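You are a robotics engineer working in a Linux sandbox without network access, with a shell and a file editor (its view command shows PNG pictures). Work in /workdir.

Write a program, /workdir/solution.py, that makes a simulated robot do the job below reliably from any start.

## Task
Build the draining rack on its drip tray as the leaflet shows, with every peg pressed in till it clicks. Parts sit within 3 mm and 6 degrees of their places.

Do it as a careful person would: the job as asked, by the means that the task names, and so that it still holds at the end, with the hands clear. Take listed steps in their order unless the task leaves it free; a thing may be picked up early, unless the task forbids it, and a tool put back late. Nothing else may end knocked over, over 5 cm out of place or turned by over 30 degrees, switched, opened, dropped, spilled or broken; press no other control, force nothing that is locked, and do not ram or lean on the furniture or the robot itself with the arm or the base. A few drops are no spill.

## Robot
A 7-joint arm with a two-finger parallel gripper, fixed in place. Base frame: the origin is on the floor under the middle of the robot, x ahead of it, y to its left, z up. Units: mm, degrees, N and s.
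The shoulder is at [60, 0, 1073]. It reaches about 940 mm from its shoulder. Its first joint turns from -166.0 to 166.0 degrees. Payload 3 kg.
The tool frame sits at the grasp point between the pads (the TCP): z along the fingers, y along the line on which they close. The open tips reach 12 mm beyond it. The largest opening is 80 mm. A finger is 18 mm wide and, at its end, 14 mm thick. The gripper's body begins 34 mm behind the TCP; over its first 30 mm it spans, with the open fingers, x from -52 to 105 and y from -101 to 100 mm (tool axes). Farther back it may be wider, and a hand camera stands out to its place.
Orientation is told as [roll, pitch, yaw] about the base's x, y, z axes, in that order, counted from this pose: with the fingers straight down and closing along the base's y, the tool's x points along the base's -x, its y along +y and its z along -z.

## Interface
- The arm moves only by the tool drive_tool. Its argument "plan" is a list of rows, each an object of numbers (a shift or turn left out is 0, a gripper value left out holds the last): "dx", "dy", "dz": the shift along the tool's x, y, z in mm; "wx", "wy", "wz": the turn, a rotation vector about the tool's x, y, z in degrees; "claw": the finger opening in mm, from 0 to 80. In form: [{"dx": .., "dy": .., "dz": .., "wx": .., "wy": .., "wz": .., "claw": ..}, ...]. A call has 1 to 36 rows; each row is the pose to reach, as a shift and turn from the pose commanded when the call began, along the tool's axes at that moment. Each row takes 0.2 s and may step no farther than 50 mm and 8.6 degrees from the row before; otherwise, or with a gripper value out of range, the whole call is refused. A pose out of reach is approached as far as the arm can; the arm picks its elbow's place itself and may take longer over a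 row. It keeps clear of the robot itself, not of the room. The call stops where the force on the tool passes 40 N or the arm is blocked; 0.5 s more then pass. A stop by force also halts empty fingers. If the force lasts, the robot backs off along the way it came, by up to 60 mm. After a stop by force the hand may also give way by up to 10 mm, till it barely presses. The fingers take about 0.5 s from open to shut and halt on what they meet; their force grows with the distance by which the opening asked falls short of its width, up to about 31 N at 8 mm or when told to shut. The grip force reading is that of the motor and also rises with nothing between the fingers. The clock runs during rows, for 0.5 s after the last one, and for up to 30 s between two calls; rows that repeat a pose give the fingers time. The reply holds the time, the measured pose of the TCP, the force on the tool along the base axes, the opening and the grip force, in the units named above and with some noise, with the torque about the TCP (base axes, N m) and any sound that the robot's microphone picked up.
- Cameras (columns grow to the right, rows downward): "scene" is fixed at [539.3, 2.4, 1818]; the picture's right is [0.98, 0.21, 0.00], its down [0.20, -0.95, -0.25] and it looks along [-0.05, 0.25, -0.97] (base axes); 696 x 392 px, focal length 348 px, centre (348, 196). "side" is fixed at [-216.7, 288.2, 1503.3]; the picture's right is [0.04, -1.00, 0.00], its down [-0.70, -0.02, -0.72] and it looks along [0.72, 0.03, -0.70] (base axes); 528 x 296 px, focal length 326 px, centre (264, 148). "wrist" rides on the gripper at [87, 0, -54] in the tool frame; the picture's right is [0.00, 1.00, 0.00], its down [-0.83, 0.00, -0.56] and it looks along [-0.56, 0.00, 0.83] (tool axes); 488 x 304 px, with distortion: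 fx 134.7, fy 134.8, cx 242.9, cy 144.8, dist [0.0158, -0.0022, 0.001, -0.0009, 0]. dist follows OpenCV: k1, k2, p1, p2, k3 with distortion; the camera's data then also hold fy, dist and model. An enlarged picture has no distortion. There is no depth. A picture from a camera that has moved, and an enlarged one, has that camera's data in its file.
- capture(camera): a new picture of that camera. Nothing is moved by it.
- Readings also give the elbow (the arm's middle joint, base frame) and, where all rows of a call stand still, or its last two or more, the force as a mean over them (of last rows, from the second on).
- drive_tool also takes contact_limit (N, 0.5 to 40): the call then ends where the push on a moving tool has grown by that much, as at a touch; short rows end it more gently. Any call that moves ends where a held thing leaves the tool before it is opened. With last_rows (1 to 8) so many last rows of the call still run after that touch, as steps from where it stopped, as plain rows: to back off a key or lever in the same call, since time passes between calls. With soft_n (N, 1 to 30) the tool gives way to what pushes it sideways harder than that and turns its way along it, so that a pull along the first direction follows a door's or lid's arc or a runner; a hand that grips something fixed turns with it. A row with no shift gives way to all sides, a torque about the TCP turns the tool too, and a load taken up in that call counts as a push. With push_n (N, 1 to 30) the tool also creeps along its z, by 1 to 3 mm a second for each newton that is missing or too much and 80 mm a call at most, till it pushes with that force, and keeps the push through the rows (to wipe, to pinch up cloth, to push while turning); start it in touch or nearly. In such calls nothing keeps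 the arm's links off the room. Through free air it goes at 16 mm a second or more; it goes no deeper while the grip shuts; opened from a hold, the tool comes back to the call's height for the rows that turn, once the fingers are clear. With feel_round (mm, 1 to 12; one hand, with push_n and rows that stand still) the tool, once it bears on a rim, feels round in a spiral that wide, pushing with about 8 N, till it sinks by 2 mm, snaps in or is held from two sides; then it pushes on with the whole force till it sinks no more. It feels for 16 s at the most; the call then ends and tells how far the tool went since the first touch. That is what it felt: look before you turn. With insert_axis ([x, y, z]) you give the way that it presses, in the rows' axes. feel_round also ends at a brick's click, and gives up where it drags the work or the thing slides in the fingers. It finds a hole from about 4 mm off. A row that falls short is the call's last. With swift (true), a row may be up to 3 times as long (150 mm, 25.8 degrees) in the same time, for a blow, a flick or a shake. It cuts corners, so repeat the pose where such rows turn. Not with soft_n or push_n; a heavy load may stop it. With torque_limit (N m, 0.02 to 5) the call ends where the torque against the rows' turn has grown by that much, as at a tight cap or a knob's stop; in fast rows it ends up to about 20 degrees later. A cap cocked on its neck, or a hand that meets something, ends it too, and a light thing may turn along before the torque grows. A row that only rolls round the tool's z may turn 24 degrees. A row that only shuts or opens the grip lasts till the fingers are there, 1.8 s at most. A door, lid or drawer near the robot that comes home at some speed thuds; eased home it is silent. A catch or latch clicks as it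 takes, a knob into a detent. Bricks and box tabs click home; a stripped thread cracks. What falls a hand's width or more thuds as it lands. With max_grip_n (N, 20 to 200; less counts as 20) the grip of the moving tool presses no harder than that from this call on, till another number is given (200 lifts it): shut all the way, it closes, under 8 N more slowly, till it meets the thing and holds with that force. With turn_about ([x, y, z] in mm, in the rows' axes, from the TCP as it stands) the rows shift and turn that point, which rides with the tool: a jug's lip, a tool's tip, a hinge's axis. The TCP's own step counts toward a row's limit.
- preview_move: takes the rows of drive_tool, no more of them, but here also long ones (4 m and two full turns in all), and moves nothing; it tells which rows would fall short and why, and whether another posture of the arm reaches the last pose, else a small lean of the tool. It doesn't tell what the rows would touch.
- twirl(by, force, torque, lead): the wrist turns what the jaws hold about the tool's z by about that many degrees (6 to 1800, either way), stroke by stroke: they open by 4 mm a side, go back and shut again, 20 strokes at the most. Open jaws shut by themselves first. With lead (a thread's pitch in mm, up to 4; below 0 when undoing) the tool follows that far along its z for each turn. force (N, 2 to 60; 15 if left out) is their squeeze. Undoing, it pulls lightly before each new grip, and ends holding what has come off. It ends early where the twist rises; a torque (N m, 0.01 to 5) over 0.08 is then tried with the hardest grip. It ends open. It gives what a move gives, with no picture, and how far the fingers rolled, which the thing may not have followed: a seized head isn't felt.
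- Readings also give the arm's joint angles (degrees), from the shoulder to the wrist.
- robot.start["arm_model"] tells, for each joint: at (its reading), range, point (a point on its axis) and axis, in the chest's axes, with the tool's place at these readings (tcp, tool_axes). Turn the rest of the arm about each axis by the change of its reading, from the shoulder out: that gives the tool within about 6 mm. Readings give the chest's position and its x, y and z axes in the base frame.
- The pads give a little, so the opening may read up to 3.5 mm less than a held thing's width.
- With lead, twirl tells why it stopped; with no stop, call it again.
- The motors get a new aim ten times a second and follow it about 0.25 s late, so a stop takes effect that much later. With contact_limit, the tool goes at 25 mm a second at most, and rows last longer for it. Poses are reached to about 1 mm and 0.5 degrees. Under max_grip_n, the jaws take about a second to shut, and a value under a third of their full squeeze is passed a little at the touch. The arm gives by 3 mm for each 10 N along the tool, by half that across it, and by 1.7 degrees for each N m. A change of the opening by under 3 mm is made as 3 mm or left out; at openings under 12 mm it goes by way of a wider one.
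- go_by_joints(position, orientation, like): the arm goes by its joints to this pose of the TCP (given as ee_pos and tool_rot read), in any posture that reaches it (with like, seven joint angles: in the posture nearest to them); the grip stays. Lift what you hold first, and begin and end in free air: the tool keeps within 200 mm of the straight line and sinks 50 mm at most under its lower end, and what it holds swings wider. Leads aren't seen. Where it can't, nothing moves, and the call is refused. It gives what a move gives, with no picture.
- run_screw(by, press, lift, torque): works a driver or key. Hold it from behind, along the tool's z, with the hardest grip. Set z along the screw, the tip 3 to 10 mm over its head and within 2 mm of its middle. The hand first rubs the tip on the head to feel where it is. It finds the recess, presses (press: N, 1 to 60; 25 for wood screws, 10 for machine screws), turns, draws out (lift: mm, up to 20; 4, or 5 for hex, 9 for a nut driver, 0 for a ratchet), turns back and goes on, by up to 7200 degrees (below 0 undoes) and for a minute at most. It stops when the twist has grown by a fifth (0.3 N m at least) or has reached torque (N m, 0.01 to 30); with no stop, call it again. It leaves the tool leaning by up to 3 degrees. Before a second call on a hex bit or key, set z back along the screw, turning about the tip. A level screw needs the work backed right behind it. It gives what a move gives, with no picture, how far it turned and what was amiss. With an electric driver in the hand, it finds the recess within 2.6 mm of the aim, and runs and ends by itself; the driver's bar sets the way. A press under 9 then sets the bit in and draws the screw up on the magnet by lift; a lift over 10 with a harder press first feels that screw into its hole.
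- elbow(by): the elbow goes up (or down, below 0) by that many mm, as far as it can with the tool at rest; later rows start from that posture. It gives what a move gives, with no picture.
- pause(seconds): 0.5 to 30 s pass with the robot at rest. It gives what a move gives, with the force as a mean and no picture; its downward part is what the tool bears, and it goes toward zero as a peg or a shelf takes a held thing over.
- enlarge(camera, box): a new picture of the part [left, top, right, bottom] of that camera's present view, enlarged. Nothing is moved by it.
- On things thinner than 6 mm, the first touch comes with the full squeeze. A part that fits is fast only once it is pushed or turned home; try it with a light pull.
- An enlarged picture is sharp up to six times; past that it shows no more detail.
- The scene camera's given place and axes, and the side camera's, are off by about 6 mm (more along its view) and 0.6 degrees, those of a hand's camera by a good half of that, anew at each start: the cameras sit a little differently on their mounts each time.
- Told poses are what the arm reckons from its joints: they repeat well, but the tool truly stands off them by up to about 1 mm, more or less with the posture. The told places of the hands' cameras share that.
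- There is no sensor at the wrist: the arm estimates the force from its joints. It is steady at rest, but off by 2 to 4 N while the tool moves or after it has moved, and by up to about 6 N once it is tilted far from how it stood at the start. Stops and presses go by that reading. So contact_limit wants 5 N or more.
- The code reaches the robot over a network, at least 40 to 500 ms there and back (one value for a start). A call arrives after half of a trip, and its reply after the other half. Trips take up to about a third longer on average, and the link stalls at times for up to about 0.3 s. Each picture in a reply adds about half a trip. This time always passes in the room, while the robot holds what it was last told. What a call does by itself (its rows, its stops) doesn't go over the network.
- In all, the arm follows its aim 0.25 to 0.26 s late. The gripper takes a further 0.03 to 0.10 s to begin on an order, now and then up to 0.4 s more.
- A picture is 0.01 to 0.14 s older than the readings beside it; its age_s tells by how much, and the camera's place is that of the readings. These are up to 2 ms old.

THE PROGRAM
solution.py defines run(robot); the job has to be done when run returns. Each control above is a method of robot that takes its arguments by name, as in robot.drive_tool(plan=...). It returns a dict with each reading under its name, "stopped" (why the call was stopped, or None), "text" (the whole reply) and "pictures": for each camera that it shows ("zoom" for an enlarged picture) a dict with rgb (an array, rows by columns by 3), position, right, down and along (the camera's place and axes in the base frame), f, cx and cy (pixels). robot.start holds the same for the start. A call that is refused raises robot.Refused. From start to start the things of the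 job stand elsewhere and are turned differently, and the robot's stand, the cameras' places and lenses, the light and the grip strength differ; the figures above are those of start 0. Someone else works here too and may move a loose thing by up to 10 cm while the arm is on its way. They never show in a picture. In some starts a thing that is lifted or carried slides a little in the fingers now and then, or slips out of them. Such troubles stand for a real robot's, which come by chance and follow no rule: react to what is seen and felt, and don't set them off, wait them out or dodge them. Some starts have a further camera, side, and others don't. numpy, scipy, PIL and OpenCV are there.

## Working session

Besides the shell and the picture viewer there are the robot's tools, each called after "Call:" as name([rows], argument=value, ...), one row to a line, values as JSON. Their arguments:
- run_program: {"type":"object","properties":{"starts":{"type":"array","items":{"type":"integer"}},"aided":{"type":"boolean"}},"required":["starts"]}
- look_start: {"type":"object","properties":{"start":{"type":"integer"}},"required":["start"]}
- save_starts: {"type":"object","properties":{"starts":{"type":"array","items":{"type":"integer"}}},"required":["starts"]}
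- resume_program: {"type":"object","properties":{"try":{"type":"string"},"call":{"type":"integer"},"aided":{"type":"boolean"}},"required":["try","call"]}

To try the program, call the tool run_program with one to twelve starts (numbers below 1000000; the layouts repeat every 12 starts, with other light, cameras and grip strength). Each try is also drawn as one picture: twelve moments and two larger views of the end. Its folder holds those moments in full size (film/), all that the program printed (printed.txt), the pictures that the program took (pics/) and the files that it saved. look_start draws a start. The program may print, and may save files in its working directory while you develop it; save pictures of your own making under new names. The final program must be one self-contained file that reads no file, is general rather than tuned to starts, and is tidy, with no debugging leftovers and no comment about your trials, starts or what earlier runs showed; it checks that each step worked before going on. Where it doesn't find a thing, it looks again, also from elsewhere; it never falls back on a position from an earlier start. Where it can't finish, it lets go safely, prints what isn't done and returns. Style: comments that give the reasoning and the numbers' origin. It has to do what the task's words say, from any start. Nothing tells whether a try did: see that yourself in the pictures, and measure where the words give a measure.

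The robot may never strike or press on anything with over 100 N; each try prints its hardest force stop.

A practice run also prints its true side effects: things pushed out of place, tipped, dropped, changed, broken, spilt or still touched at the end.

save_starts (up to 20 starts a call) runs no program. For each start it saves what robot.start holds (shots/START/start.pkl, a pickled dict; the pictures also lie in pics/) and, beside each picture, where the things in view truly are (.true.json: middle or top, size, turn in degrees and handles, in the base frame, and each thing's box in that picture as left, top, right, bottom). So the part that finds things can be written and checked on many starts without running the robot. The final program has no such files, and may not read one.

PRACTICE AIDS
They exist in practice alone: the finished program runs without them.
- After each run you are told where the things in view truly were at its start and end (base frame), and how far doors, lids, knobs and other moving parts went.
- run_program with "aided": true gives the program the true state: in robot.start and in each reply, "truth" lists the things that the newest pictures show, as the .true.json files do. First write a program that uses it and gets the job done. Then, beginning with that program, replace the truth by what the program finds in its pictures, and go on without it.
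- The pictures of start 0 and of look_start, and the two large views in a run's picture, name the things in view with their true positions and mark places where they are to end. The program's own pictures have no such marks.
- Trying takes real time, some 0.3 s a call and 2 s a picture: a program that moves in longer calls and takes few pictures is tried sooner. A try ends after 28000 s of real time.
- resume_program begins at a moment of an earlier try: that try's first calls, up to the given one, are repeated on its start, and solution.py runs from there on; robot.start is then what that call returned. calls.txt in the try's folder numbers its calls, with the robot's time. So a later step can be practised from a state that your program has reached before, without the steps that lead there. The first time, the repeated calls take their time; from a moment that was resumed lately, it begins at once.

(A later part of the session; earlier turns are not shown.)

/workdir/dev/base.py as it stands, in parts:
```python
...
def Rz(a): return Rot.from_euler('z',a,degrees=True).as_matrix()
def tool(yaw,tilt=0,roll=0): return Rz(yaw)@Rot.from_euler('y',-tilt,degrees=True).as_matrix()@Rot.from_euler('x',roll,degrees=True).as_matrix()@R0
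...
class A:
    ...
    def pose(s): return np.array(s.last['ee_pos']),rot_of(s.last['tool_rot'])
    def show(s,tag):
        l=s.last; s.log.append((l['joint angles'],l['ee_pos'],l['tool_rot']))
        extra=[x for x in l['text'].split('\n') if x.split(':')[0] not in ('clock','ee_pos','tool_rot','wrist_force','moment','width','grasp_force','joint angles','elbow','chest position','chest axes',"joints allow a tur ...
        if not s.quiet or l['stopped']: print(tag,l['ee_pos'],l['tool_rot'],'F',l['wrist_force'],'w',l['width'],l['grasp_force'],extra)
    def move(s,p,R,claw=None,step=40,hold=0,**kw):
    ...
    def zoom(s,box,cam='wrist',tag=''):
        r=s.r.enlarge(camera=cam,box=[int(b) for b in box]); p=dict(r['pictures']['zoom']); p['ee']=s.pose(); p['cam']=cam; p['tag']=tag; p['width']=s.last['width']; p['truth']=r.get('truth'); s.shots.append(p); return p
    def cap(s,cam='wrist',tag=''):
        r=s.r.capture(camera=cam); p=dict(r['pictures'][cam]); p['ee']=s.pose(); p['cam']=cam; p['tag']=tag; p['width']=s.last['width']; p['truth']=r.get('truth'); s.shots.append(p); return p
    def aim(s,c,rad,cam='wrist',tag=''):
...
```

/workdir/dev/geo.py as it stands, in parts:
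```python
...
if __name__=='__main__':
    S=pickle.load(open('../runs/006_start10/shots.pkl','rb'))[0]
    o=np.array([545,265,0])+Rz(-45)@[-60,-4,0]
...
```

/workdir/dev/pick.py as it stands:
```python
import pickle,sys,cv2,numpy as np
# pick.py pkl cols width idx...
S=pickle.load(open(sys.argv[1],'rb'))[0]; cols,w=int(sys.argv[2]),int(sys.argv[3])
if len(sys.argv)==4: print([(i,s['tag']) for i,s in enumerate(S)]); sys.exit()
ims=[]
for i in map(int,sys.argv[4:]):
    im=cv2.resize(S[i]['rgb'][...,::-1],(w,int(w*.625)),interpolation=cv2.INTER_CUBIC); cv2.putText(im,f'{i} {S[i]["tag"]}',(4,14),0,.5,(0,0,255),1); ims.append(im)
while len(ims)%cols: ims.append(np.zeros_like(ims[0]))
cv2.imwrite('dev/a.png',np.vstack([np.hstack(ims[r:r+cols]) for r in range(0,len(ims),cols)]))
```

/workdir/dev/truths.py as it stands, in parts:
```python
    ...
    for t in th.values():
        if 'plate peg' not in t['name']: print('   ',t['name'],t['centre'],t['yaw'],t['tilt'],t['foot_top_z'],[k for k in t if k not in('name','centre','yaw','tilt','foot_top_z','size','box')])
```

View /workdir/dev/a.png

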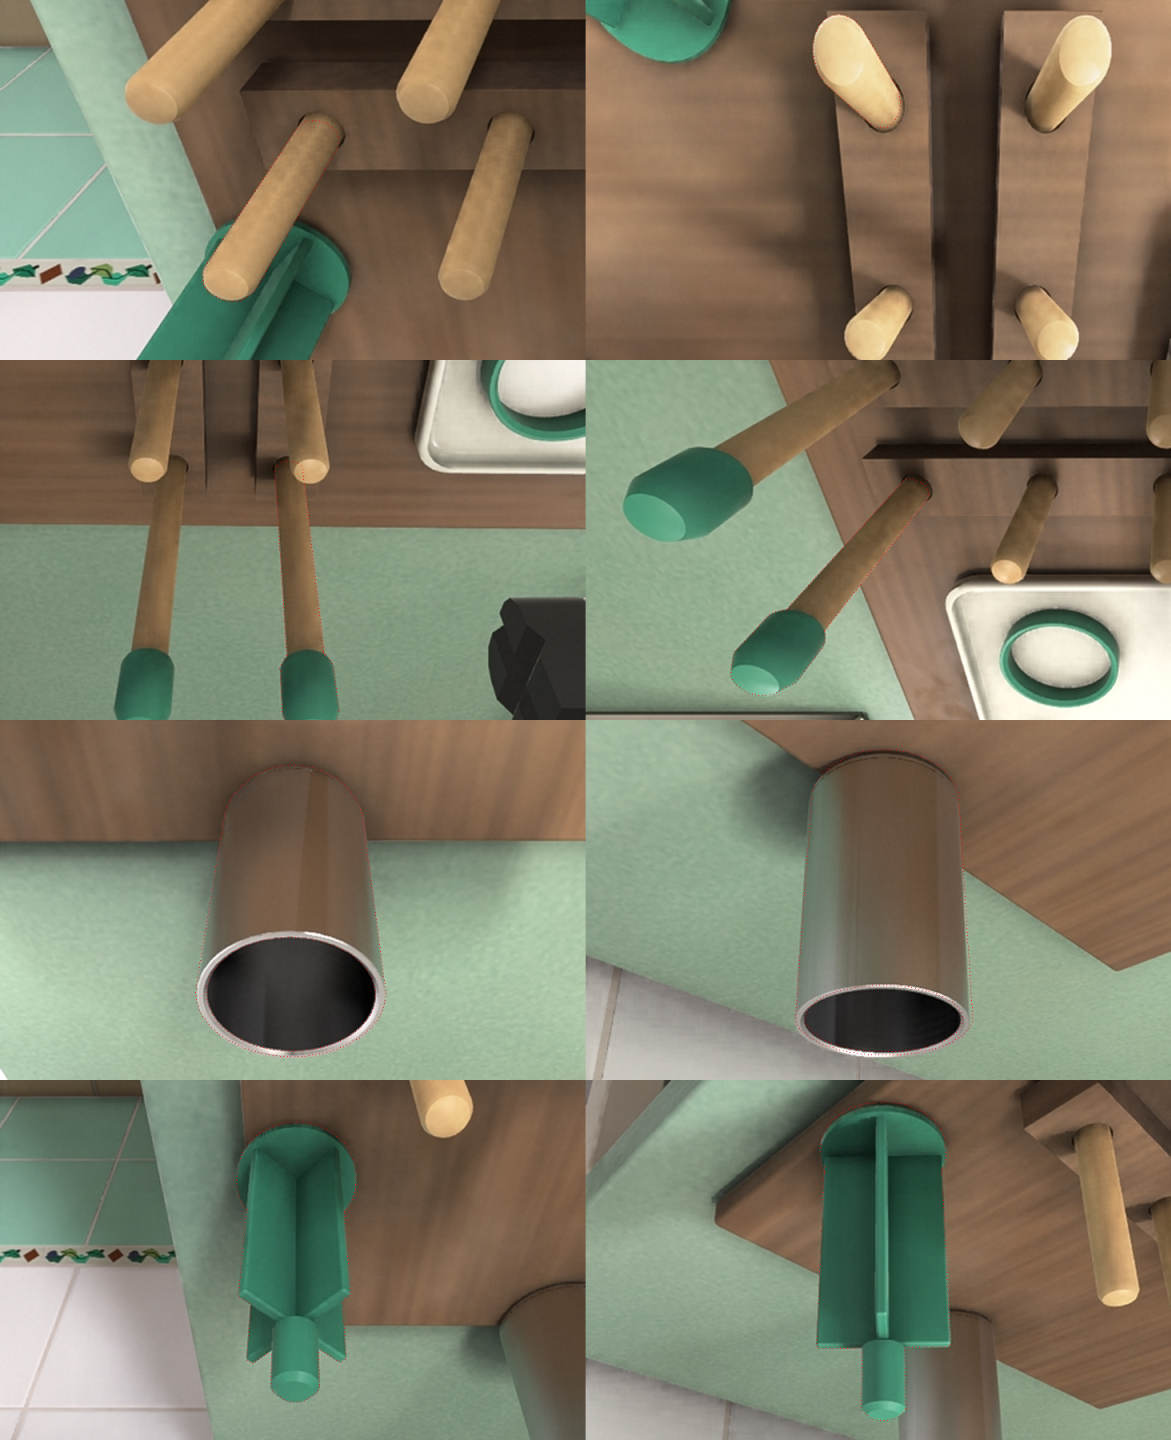

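```bash
cd /workdir
cat dev/base.py > solution.py; cat >> solution.py <<'E'
def run(robot):
    a=A(robot)
    U=Rz(-45); O=np.array([499.3,301.0,752])
    T=lambda u,v,z: O+U@[u,v,z]
    up=lambda p,z: np.array([p[0],p[1],z])
    def tr(name):
        t=a.cap('scene')['truth']; print([(x['centre'],x['yaw'],x['tilt']) for x in t if x['name']==name])
    def go(p,R,**k):
        q=a.quiet; a.quiet=True; a.move(p,R,**k); a.quiet=q
    def pick(p,R,op=40,hi=900):
        go(up(a.pose()[0],hi),a.pose()[1]); go(up(p,hi),R,claw=op); go(up(p,p[2]+20),R); go(p,R,hold=1); a.move(p,R,claw=0); go(up(p,hi),R,step=25)
    def put(p,R,op=34,hi=900,lim=10,above=15,tag=''):
        go(up(p,hi),R); go(up(p,p[2]+above+10),R); a.move(up(p,p[2]+above),R,hold=1); a.zoom([92,20,392,207],tag=tag); a.move(up(p,p[2]-6),R,step=3,contact_limit=lim)
        a.last=robot.pause(seconds=.5); a.show('pause')
    def letgo(op):
        p,R=a.pose(); a.move(p,R,claw=op); go(up(p,p[2]+60),R)
    for c,u in (([361,389,763],92),([322,428,763],-92)):
        pick(c,tool(-45)@Rz(0) if 0 else tool(45),36); put(T(u,0,18),tool(45),tag='bearer'); letgo(34)
    tr('short bearer')
    for c,v in (([297,481,763],42.5),([258,520,763],-42.5)):
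        pick(c,tool(45),36); put(T(0,v,12+18),tool(-45),tag='rail'); letgo(34)
    tr('peg rail')
    for k,(c,u,off,tilt) in enumerate((([608,14,815],-63,0,0),([647,53,815],-21,1.5,0),([643,-21,815],21,0,20),([682,18,815],63,-2,20))):
        R=tool(45,tilt)
        pick(c,R,26,hi=930); put(T(u,42.5+off,12+70),R,above=32,lim=8,hi=930,tag='peg')
        p,_=a.pose()
        a.move(up(p,T(0,0,70)[2]),R,step=2,contact_limit=30)
        a.last=robot.pause(seconds=.5); a.show('pause')
        letgo(22); tr('plate peg')
    pickle.dump((a.shots,a.log),open('shots.pkl','wb'))
E
```

```text
(no output)
```

Call:
run_program(starts=[10], aided=true)

```text
start 10: the program ran to its end; ended at 164 s after 126 calls; force stops 0; side effects: none; picture: runs/007_start10/film.png
truly, at the start (base frame, mm): short bearer middle [361.0, 389.0, 758.0], turned 45.0 degrees; short bearer middle [322.0, 428.0, 758.0], turned 45.0 degrees; peg rail middle [297.0, 481.0, 758.0], turned 45.0 degrees; peg rail middle [258.0, 520.0, 758.0], turned 45.0 degrees; cutlery pot middle [817.0, -59.0, 790.0], turned 60.0 degrees; cutlery divider middle [665.0, -93.0, 799.0], turned -89.0 degrees; plate peg middle [608.0, 14.0, 785.0], turned -45.0 degrees; plate peg middle [647.0, 53.0, 785.0], turned -45.0 degrees; plate peg middle [686.0, 92.0, 785.0], turned -45.0 degrees; plate peg middle [725.0, 131.0, 785.0], turned -45.0 degrees; plate peg middle [643.0, -21.0, 785.0], turned -45.0 degrees; plate peg middle [682.0, 18.0, 785.0], turned -45.0 degrees; plate peg middle [721.0, 57.0, 785.0], turned -45.0 degrees; plate peg middle [760.0, 95.0, 785.0], turned -45.0 degrees; tall glass peg middle [764.0, 170.0, 810.0], turned -45.0 degrees; tall glass peg middle [799.0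, 134.0, 810.0], turned -45.0 degrees
truly, at the end (base frame, mm): short bearer middle [563.0, 235.0, 765.0], turned 45.0 degrees; short bearer middle [434.0, 365.0, 765.0], turned 45.0 degrees; peg rail middle [528.0, 329.0, 777.0], turned -45.0 degrees; peg rail middle [469.0, 270.0, 777.0], turned -45.0 degrees; cutlery pot middle [817.0, -59.0, 790.0], turned 60.0 degrees; cutlery divider middle [663.0, -95.0, 799.0], turned -88.0 degrees; plate peg middle [484.0, 374.0, 815.0], turned -45.0 degrees; plate peg middle [483.0, 315.0, 777.0], turned -53.0 degrees; plate peg middle [686.0, 92.0, 785.0], turned -45.0 degrees; plate peg middle [725.0, 131.0, 785.0], turned -45.0 degrees; plate peg middle [544.0, 315.0, 815.0], turned -46.0 degrees; plate peg middle [573.0, 285.0, 815.0], turned -45.0 degrees; plate peg middle [721.0, 57.0, 785.0], turned -45.0 degrees; plate peg middle [760.0, 95.0, 785.0], turned -45.0 degrees; tall glass peg middle [764.0, 170.0, 810.0], turned -45.0 degrees; tall glass peg middle [799.0, 134.0, 810.0], turned -45.0 degrees
0.6, 3.3] w 11.2 33.6 []
move e=1.0 [544.0, 315.6, 865.2] [-0.1, -19.9, 44.9] F [0.1, 1.2, 2.5] w 11.2 34.8 []
move e=22.0 [544.3, 316.0, 850.0] [-0.1, -19.9, 45.4] F [0.8, 0.2, 3.0] w 11.2 34.2 ["stopped in row 8: the force on the tool changed by as much as was asked; the commanded pose now lies on the row's line, as far along as the tool got"]
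pause [544.4, 316.0, 850.2] [-0.1, -19.9, 45.4] F [0.6, 0.1, 3.0] w 11.2 34.4 ['mean force: [0.58, 0.12, 2.97]']
move e=22.5 [546.9, 317.4, 844.3] [0.0, -20.7, 45.1] F [0.2, -0.1, 6.7] w 11.3 34.1 ['heard: snap', "stopped in row 13: the force on the tool changed by as much as was asked; the commanded pose now lies on the row's line, as far along as the tool got"]
pause [546.9, 317.4, 844.2] [0.0, -20.7, 45.1] F [-0.2, 0.1, 7.5] w 11.3 33.9 ['mean force: [-0.12, 0.08, 7.68]']
move e=1.0 [546.9, 317.6, 843.2] [0.0, -20.7, 45.1] F [0.6, 0.4, 4.7] w 22.3 0.0 ['mean force: [0.44, 0.32, 5.37]']
[([485.0, 375.0, 815.0], -45.0, 1), ([485.0, 317.0, 777.0], -53.0, 123), ([686.0, 92.0, 785.0], -45.0, 0), ([725.0, 131.0, 785.0], -45.0, 0), ([545.0, 316.0, 815.0], -46.0, 1), ([682.0, 18.0, 785.0], -45.0, 0), ([721.0, 57.0, 785.0], -45.0, 0), ([760.0, 95.0, 785.0], -45.0, 0)]
move e=0.4 [681.8, 18.4, 815.0] [-0.2, -20.1, 45.0] F [0.2, 0.1, 3.1] w 11.3 34.1 []
move e=1.2 [571.8, 284.5, 866.8] [0.2, -19.9, 44.8] F [0.4, 1.3, 3.4] w 11.3 33.6 []
move e=21.6 [572.8, 284.9, 849.6] [0.0, -20.1, 44.9] F [0.2, 1.0, 3.3] w 11.2 34.1 ["stopped in row 8: the force on the tool changed by as much as was asked; the commanded pose now lies on the row's line, as far along as the tool got"]
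pause [573.0, 285.0, 849.8] [0.0, -20.2, 44.9] F [0.2, 1.2, 3.3] w 11.2 33.6 ['mean force: [0.16, 1.14, 3.32]']
move e=22.6 [574.9, 285.5, 844.5] [-0.1, -20.2, 45.3] F [0.2, 1.5, 5.6] w 11.3 34.1 ['heard: snap', "stopped in row 13: the force on the tool changed by as much as was asked; the commanded pose now lies on the row's line, as far along as the tool got"]
pause [573.6, 285.1, 844.1] [-0.1, -20.3, 45.3] F [3.3, 2.8, 6.0] w 11.3 34.4 ['mean force: [2.14, 2.3, 5.6]']
move e=1.3 [572.7, 285.0, 843.1] [0.2, -19.9, 45.2] F [1.1, 1.4, 3.2] w 22.3 0.0 ['mean force: [1.66, 1.77, 3.8]']
[([484.0, 374.0, 815.0], -45.0, 1), ([483.0, 315.0, 777.0], -53.0, 122), ([686.0, 92.0, 785.0], -45.0, 0), ([725.0, 131.0, 785.0], -45.0, 0), ([544.0, 315.0, 815.0], -46.0, 1), ([573.0, 285.0, 815.0], -45.0, 1), ([721.0, 57.0, 785.0], -45.0, 0), ([760.0, 95.0, 785.0], -45.0, 0)]
```

```bash
cd /workdir; sed -e "s/the force on the tool changed by as much as was asked; the commanded pose now lies on the row's line, as far along as the tool got/CL/" runs/007_start10/printed.txt | cut -c1-200 | head -42; python3 dev/pick.py runs/007_start10/shots.pkl 3 488 0 3 6 8 10 12
```

```text
move e=1.2 [361.5, 390.1, 763.0] [0.0, -0.3, 45.1] F [0.5, 0.8, 3.8] w 19.7 34.3 []
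move e=0.3 [564.3, 235.7, 785.1] [-0.4, -0.3, 45.0] F [0.7, 0.3, -0.2] w 19.7 33.9 []
move e=5.9 [564.2, 235.6, 769.9] [0.0, -0.2, 45.1] F [-0.8, 0.1, 1.5] w 19.7 33.1 ["stopped in row 8: CL"]
pause [564.3, 235.6, 770.2] [0.2, 0.1, 45.1] F [-0.9, -0.2, 1.7] w 19.7 33.6 ['mean force: [-0.88, -0.11, 1.48]']
move e=0.8 [564.4, 235.7, 769.4] [0.2, 0.1, 45.1] F [-0.3, 0.3, 1.2] w 33.7 0.1 ['mean force: [-0.45, 0.09, 1.23]']
move e=0.6 [321.5, 427.8, 762.8] [0.0, 0.0, 45.1] F [1.0, -0.1, 0.8] w 19.7 34.1 []
move e=0.9 [433.7, 366.4, 784.4] [-0.2, 0.1, 45.1] F [0.1, 0.8, 0.0] w 19.7 34.2 []
move e=7.5 [434.4, 366.0, 771.5] [0.1, 0.0, 45.2] F [0.1, -0.6, 2.3] w 19.7 33.9 ["stopped in row 7: CL"]
pause [434.1, 366.3, 771.5] [0.1, 0.0, 44.7] F [0.3, 0.1, 1.6] w 19.7 34.0 ['mean force: [0.53, -0.29, 1.76]']
move e=0.0 [434.1, 366.3, 771.5] [0.1, 0.0, 44.7] F [0.2, 0.7, 1.5] w 33.7 0.0 ['mean force: [0.15, 0.52, 1.5]']
[([564.0, 236.0, 765.0], 45.0, 0), ([433.0, 366.0, 765.0], 45.0, 0)]
move e=0.2 [297.2, 481.0, 762.9] [0.3, -0.3, 45.1] F [0.7, 0.9, 4.9] w 19.8 34.0 []
move e=0.8 [529.7, 330.6, 797.5] [0.4, 0.2, -45.1] F [0.6, 0.7, 0.9] w 19.8 34.3 []
move e=6.2 [529.3, 331.3, 782.2] [0.2, -0.2, -45.0] F [-0.2, 0.4, 1.9] w 19.8 34.0 ["stopped in row 8: CL"]
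pause [529.4, 331.3, 782.3] [-0.2, -0.2, -45.0] F [0.4, 0.5, 1.6] w 19.8 34.3 ['mean force: [0.18, 0.67, 1.65]']
move e=0.0 [529.4, 331.3, 782.3] [-0.2, -0.2, -45.0] F [0.5, 0.7, 1.2] w 33.8 0.0 ['mean force: [0.42, 0.65, 1.23]']
move e=0.6 [258.4, 519.9, 763.4] [0.1, 0.0, 45.0] F [0.3, -1.6, 5.3] w 19.8 34.5 []
move e=0.7 [468.9, 270.4, 796.8] [0.1, 0.0, -45.2] F [0.0, 1.2, 1.1] w 19.8 34.6 []
move e=6.1 [469.2, 271.2, 782.1] [0.2, 0.0, -45.1] F [-0.7, 0.6, 2.7] w 19.8 34.2 ["stopped in row 7: CL"]
pause [469.5, 271.2, 782.1] [0.2, 0.0, -45.1] F [-0.3, 0.6, 2.1] w 19.8 34.1 ['mean force: [-0.43, 0.55, 2.27]']
move e=0.6 [469.0, 270.9, 782.2] [0.0, 0.1, -44.8] F [0.3, 0.5, 1.5] w 33.8 0.1 ['mean force: [0.14, 0.43, 1.71]']
[([529.0, 330.0, 777.0], -45.0, 0), ([469.0, 271.0, 777.0], -45.0, 0)]
move e=0.3 [608.3, 13.9, 814.9] [0.1, -0.2, 45.1] F [0.8, 0.4, 0.2] w 11.2 34.1 []
move e=0.1 [484.9, 375.6, 866.1] [0.0, -0.3, 44.8] F [-0.2, 0.7, 1.0] w 11.2 34.0 []
move e=21.6 [484.7, 375.8, 849.6] [-0.1, 0.1, 45.1] F [0.4, 0.4, 1.0] w 11.2 33.8 ["stopped in row 8: CL"]
pause [484.7, 375.7, 849.8] [-0.1, 0.1, 45.1] F [0.1, 0.3, 0.5] w 11.2 34.2 ['mean force: [0.26, 0.3, 0.58]']
move e=22.5 [488.0, 378.6, 844.1] [-0.1, -0.6, 45.1] F [-1.4, 0.1, 4.3] w 11.2 33.8 ['heard: snap', "stopped in row 13: CL"]
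pause [488.0, 378.7, 844.1] [-0.1, -0.7, 45.1] F [-1.6, 0.0, 5.0] w 11.2 34.3 ['mean force: [-1.6, -0.16, 5.07]']
move e=0.9 [488.2, 378.6, 843.2] [-0.1, -0.7, 45.0] F [-1.0, 0.8, 1.6] w 22.2 0.0 ['mean force: [-1.15, 0.62, 2.35]']
[([485.0, 375.0, 815.0], -45.0, 1), ([647.0, 53.0, 785.0], -45.0, 0), ([686.0, 92.0, 785.0], -45.0, 0), ([725.0, 131.0, 785.0], -45.0, 0), ([643.0, -21.0, 785.0], -45.0, 0), ([682.0, 18.0, 785.0], -45
move e=0.3 [647.3, 53.0, 815.0] [-0.2, -0.3, 45.4] F [-0.6, 1.0, 0.7] w 11.2 33.9 []
move e=0.4 [515.4, 346.6, 865.8] [-0.1, 0.1, 44.7] F [0.1, 0.0, 1.2] w 11.2 34.1 []
move e=31.8 [515.5, 347.7, 859.8] [-0.1, 0.1, 44.7] F [-0.4, 0.2, 4.4] w 11.2 33.9 ["stopped in row 4: CL"]
pause [515.4, 347.7, 859.8] [-0.1, 0.1, 44.7] F [-0.1, 0.6, 2.4] w 11.2 33.9 ['mean force: [0.02, 0.54, 2.45]']
move e=37.5 [517.9, 349.8, 859.4] [0.0, -0.6, 45.3] F [-0.1, -0.2, 2.4] w 11.2 33.9 ["stopped in row 10: CL"]
pause [518.0, 349.8, 859.4] [0.0, -0.7, 45.3] F [-0.1, -0.5, 3.2] w 11.2 33.7 ['mean force: [-0.27, -0.54, 3.27]']
move e=0.1 [517.9, 349.8, 859.3] [0.0, -0.7, 45.3] F [0.7, -0.1, 0.8] w 22.2 0.0 ['mean force: [0.46, -0.19, 1.42]']
[([485.0, 375.0, 815.0], -45.0, 1), ([488.0, 321.0, 795.0], -45.0, 91), ([686.0, 92.0, 785.0], -45.0, 0), ([725.0, 131.0, 785.0], -45.0, 0), ([643.0, -21.0, 785.0], -45.0, 0), ([682.0, 18.0, 785.0], -
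move e=0.5 [643.4, -20.8, 815.1] [0.1, -20.1, 44.8] F [0.3, 0.6, 3.3] w 11.2 33.6 []
move e=1.0 [544.0, 315.6, 865.2] [-0.1, -19.9, 44.9] F [0.1, 1.2, 2.5] w 11.2 34.8 []
move e=22.0 [544.3, 316.0, 850.0] [-0.1, -19.9, 45.4] F [0.8, 0.2, 3.0] w 11.2 34.2 ["stopped in row 8: CL"]
pause [544.4, 316.0, 850.2] [-0.1, -19.9, 45.4] F [0.6, 0.1, 3.0] w 11.2 34.4 ['mean force: [0.58, 0.12, 2.97]']
```

View /workdir/dev/a.png

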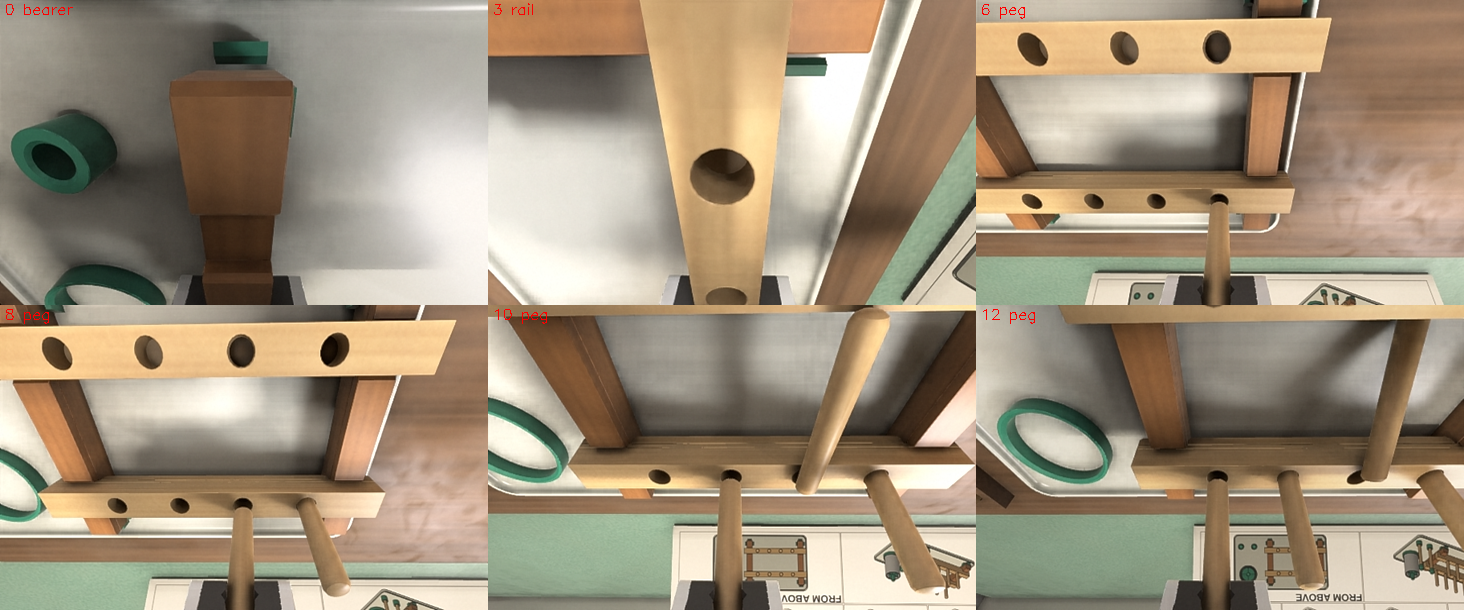

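```bash
cd /workdir
cat dev/base.py > solution.py; cat >> solution.py <<'E'
def run(robot):
    a=A(robot); a.quiet=True
    tr=a.cap('scene','s0')['truth']; tr+=a.cap('side','side')['truth'] if 'side' in robot.start['pictures'] else []
    tr=list({(t['name'],tuple(t['centre'])):t for t in tr}.values())
    U=Rz(-45); tall=min([np.array(t['centre']) for t in tr if 'tall' in t['name']],key=lambda c:c[0])
    O=tall-U@[279.6,94.2,58]; T=lambda u,v,z: O+U@[u,v,z]
    print(O)
    c=T(50,0,0)
    def at(p,yaw,tilt=0,roll=0,claw=None):
        p=np.array(p,float); r=np.hypot(p[0]-60,p[1])
        if r>750: p[:2]=np.array([60,0])+(p[:2]-[60,0])*750/r
        a.move(p,tool(yaw,tilt,roll),hold=1,claw=claw)
    for u in (-330,-30,270,480):
        at(T(u,20,300),45); a.zoom([0,0,488,304],tag='wide'); a.zoom([74,0,414,212],tag='survey')
    for yaw,tilt,off in ((45,0,30),(45,25,-70),(45,-25,90),(135,0,10),(-45,0,30)):
        at(c+Rz(yaw)@[off,0,200],yaw,tilt); a.aim(c,140,tag='cal')
    at(T(0,-30,120),45,-20); a.zoom([144,130,344,255],tag='finger')
    at(T(0,-30,120),45,-20,claw=30); a.zoom([174,140,314,227],tag='finger')
    at(T(0,0,220),45,claw=80)
    a.aim(T(-280,0,0),200,'scene','sleft'); a.aim(T(400,0,0),200,'scene','sright')
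    for t in tr:
        if 'peg' in t['name'] and 'rail' not in t['name']: continue
        p=np.array(t['centre']); az=np.degrees(np.arctan2(p[1],p[0]-60))
        for s in (-50,50):
            q=p+Rz(az)@[10,s,0]; q[2]=930; at(q,az); a.aim(p,max(t['size'])*.45+20,tag=t['name'])
    for u,v in ((279.6,-126),(329.6,-16),(279.6,94)):
        p=T(u,v,35); at(p+[0,0,140],45); a.aim(p,70,tag='peg')
    at([350,-150,1150],-20); a.cap('scene','parked'); a.aim(T(0,0,0),330,'scene','smid')
    pickle.dump((a.shots,a.log,O,tr),open('shots.pkl','wb'))
E
```

```text
(no output)
```

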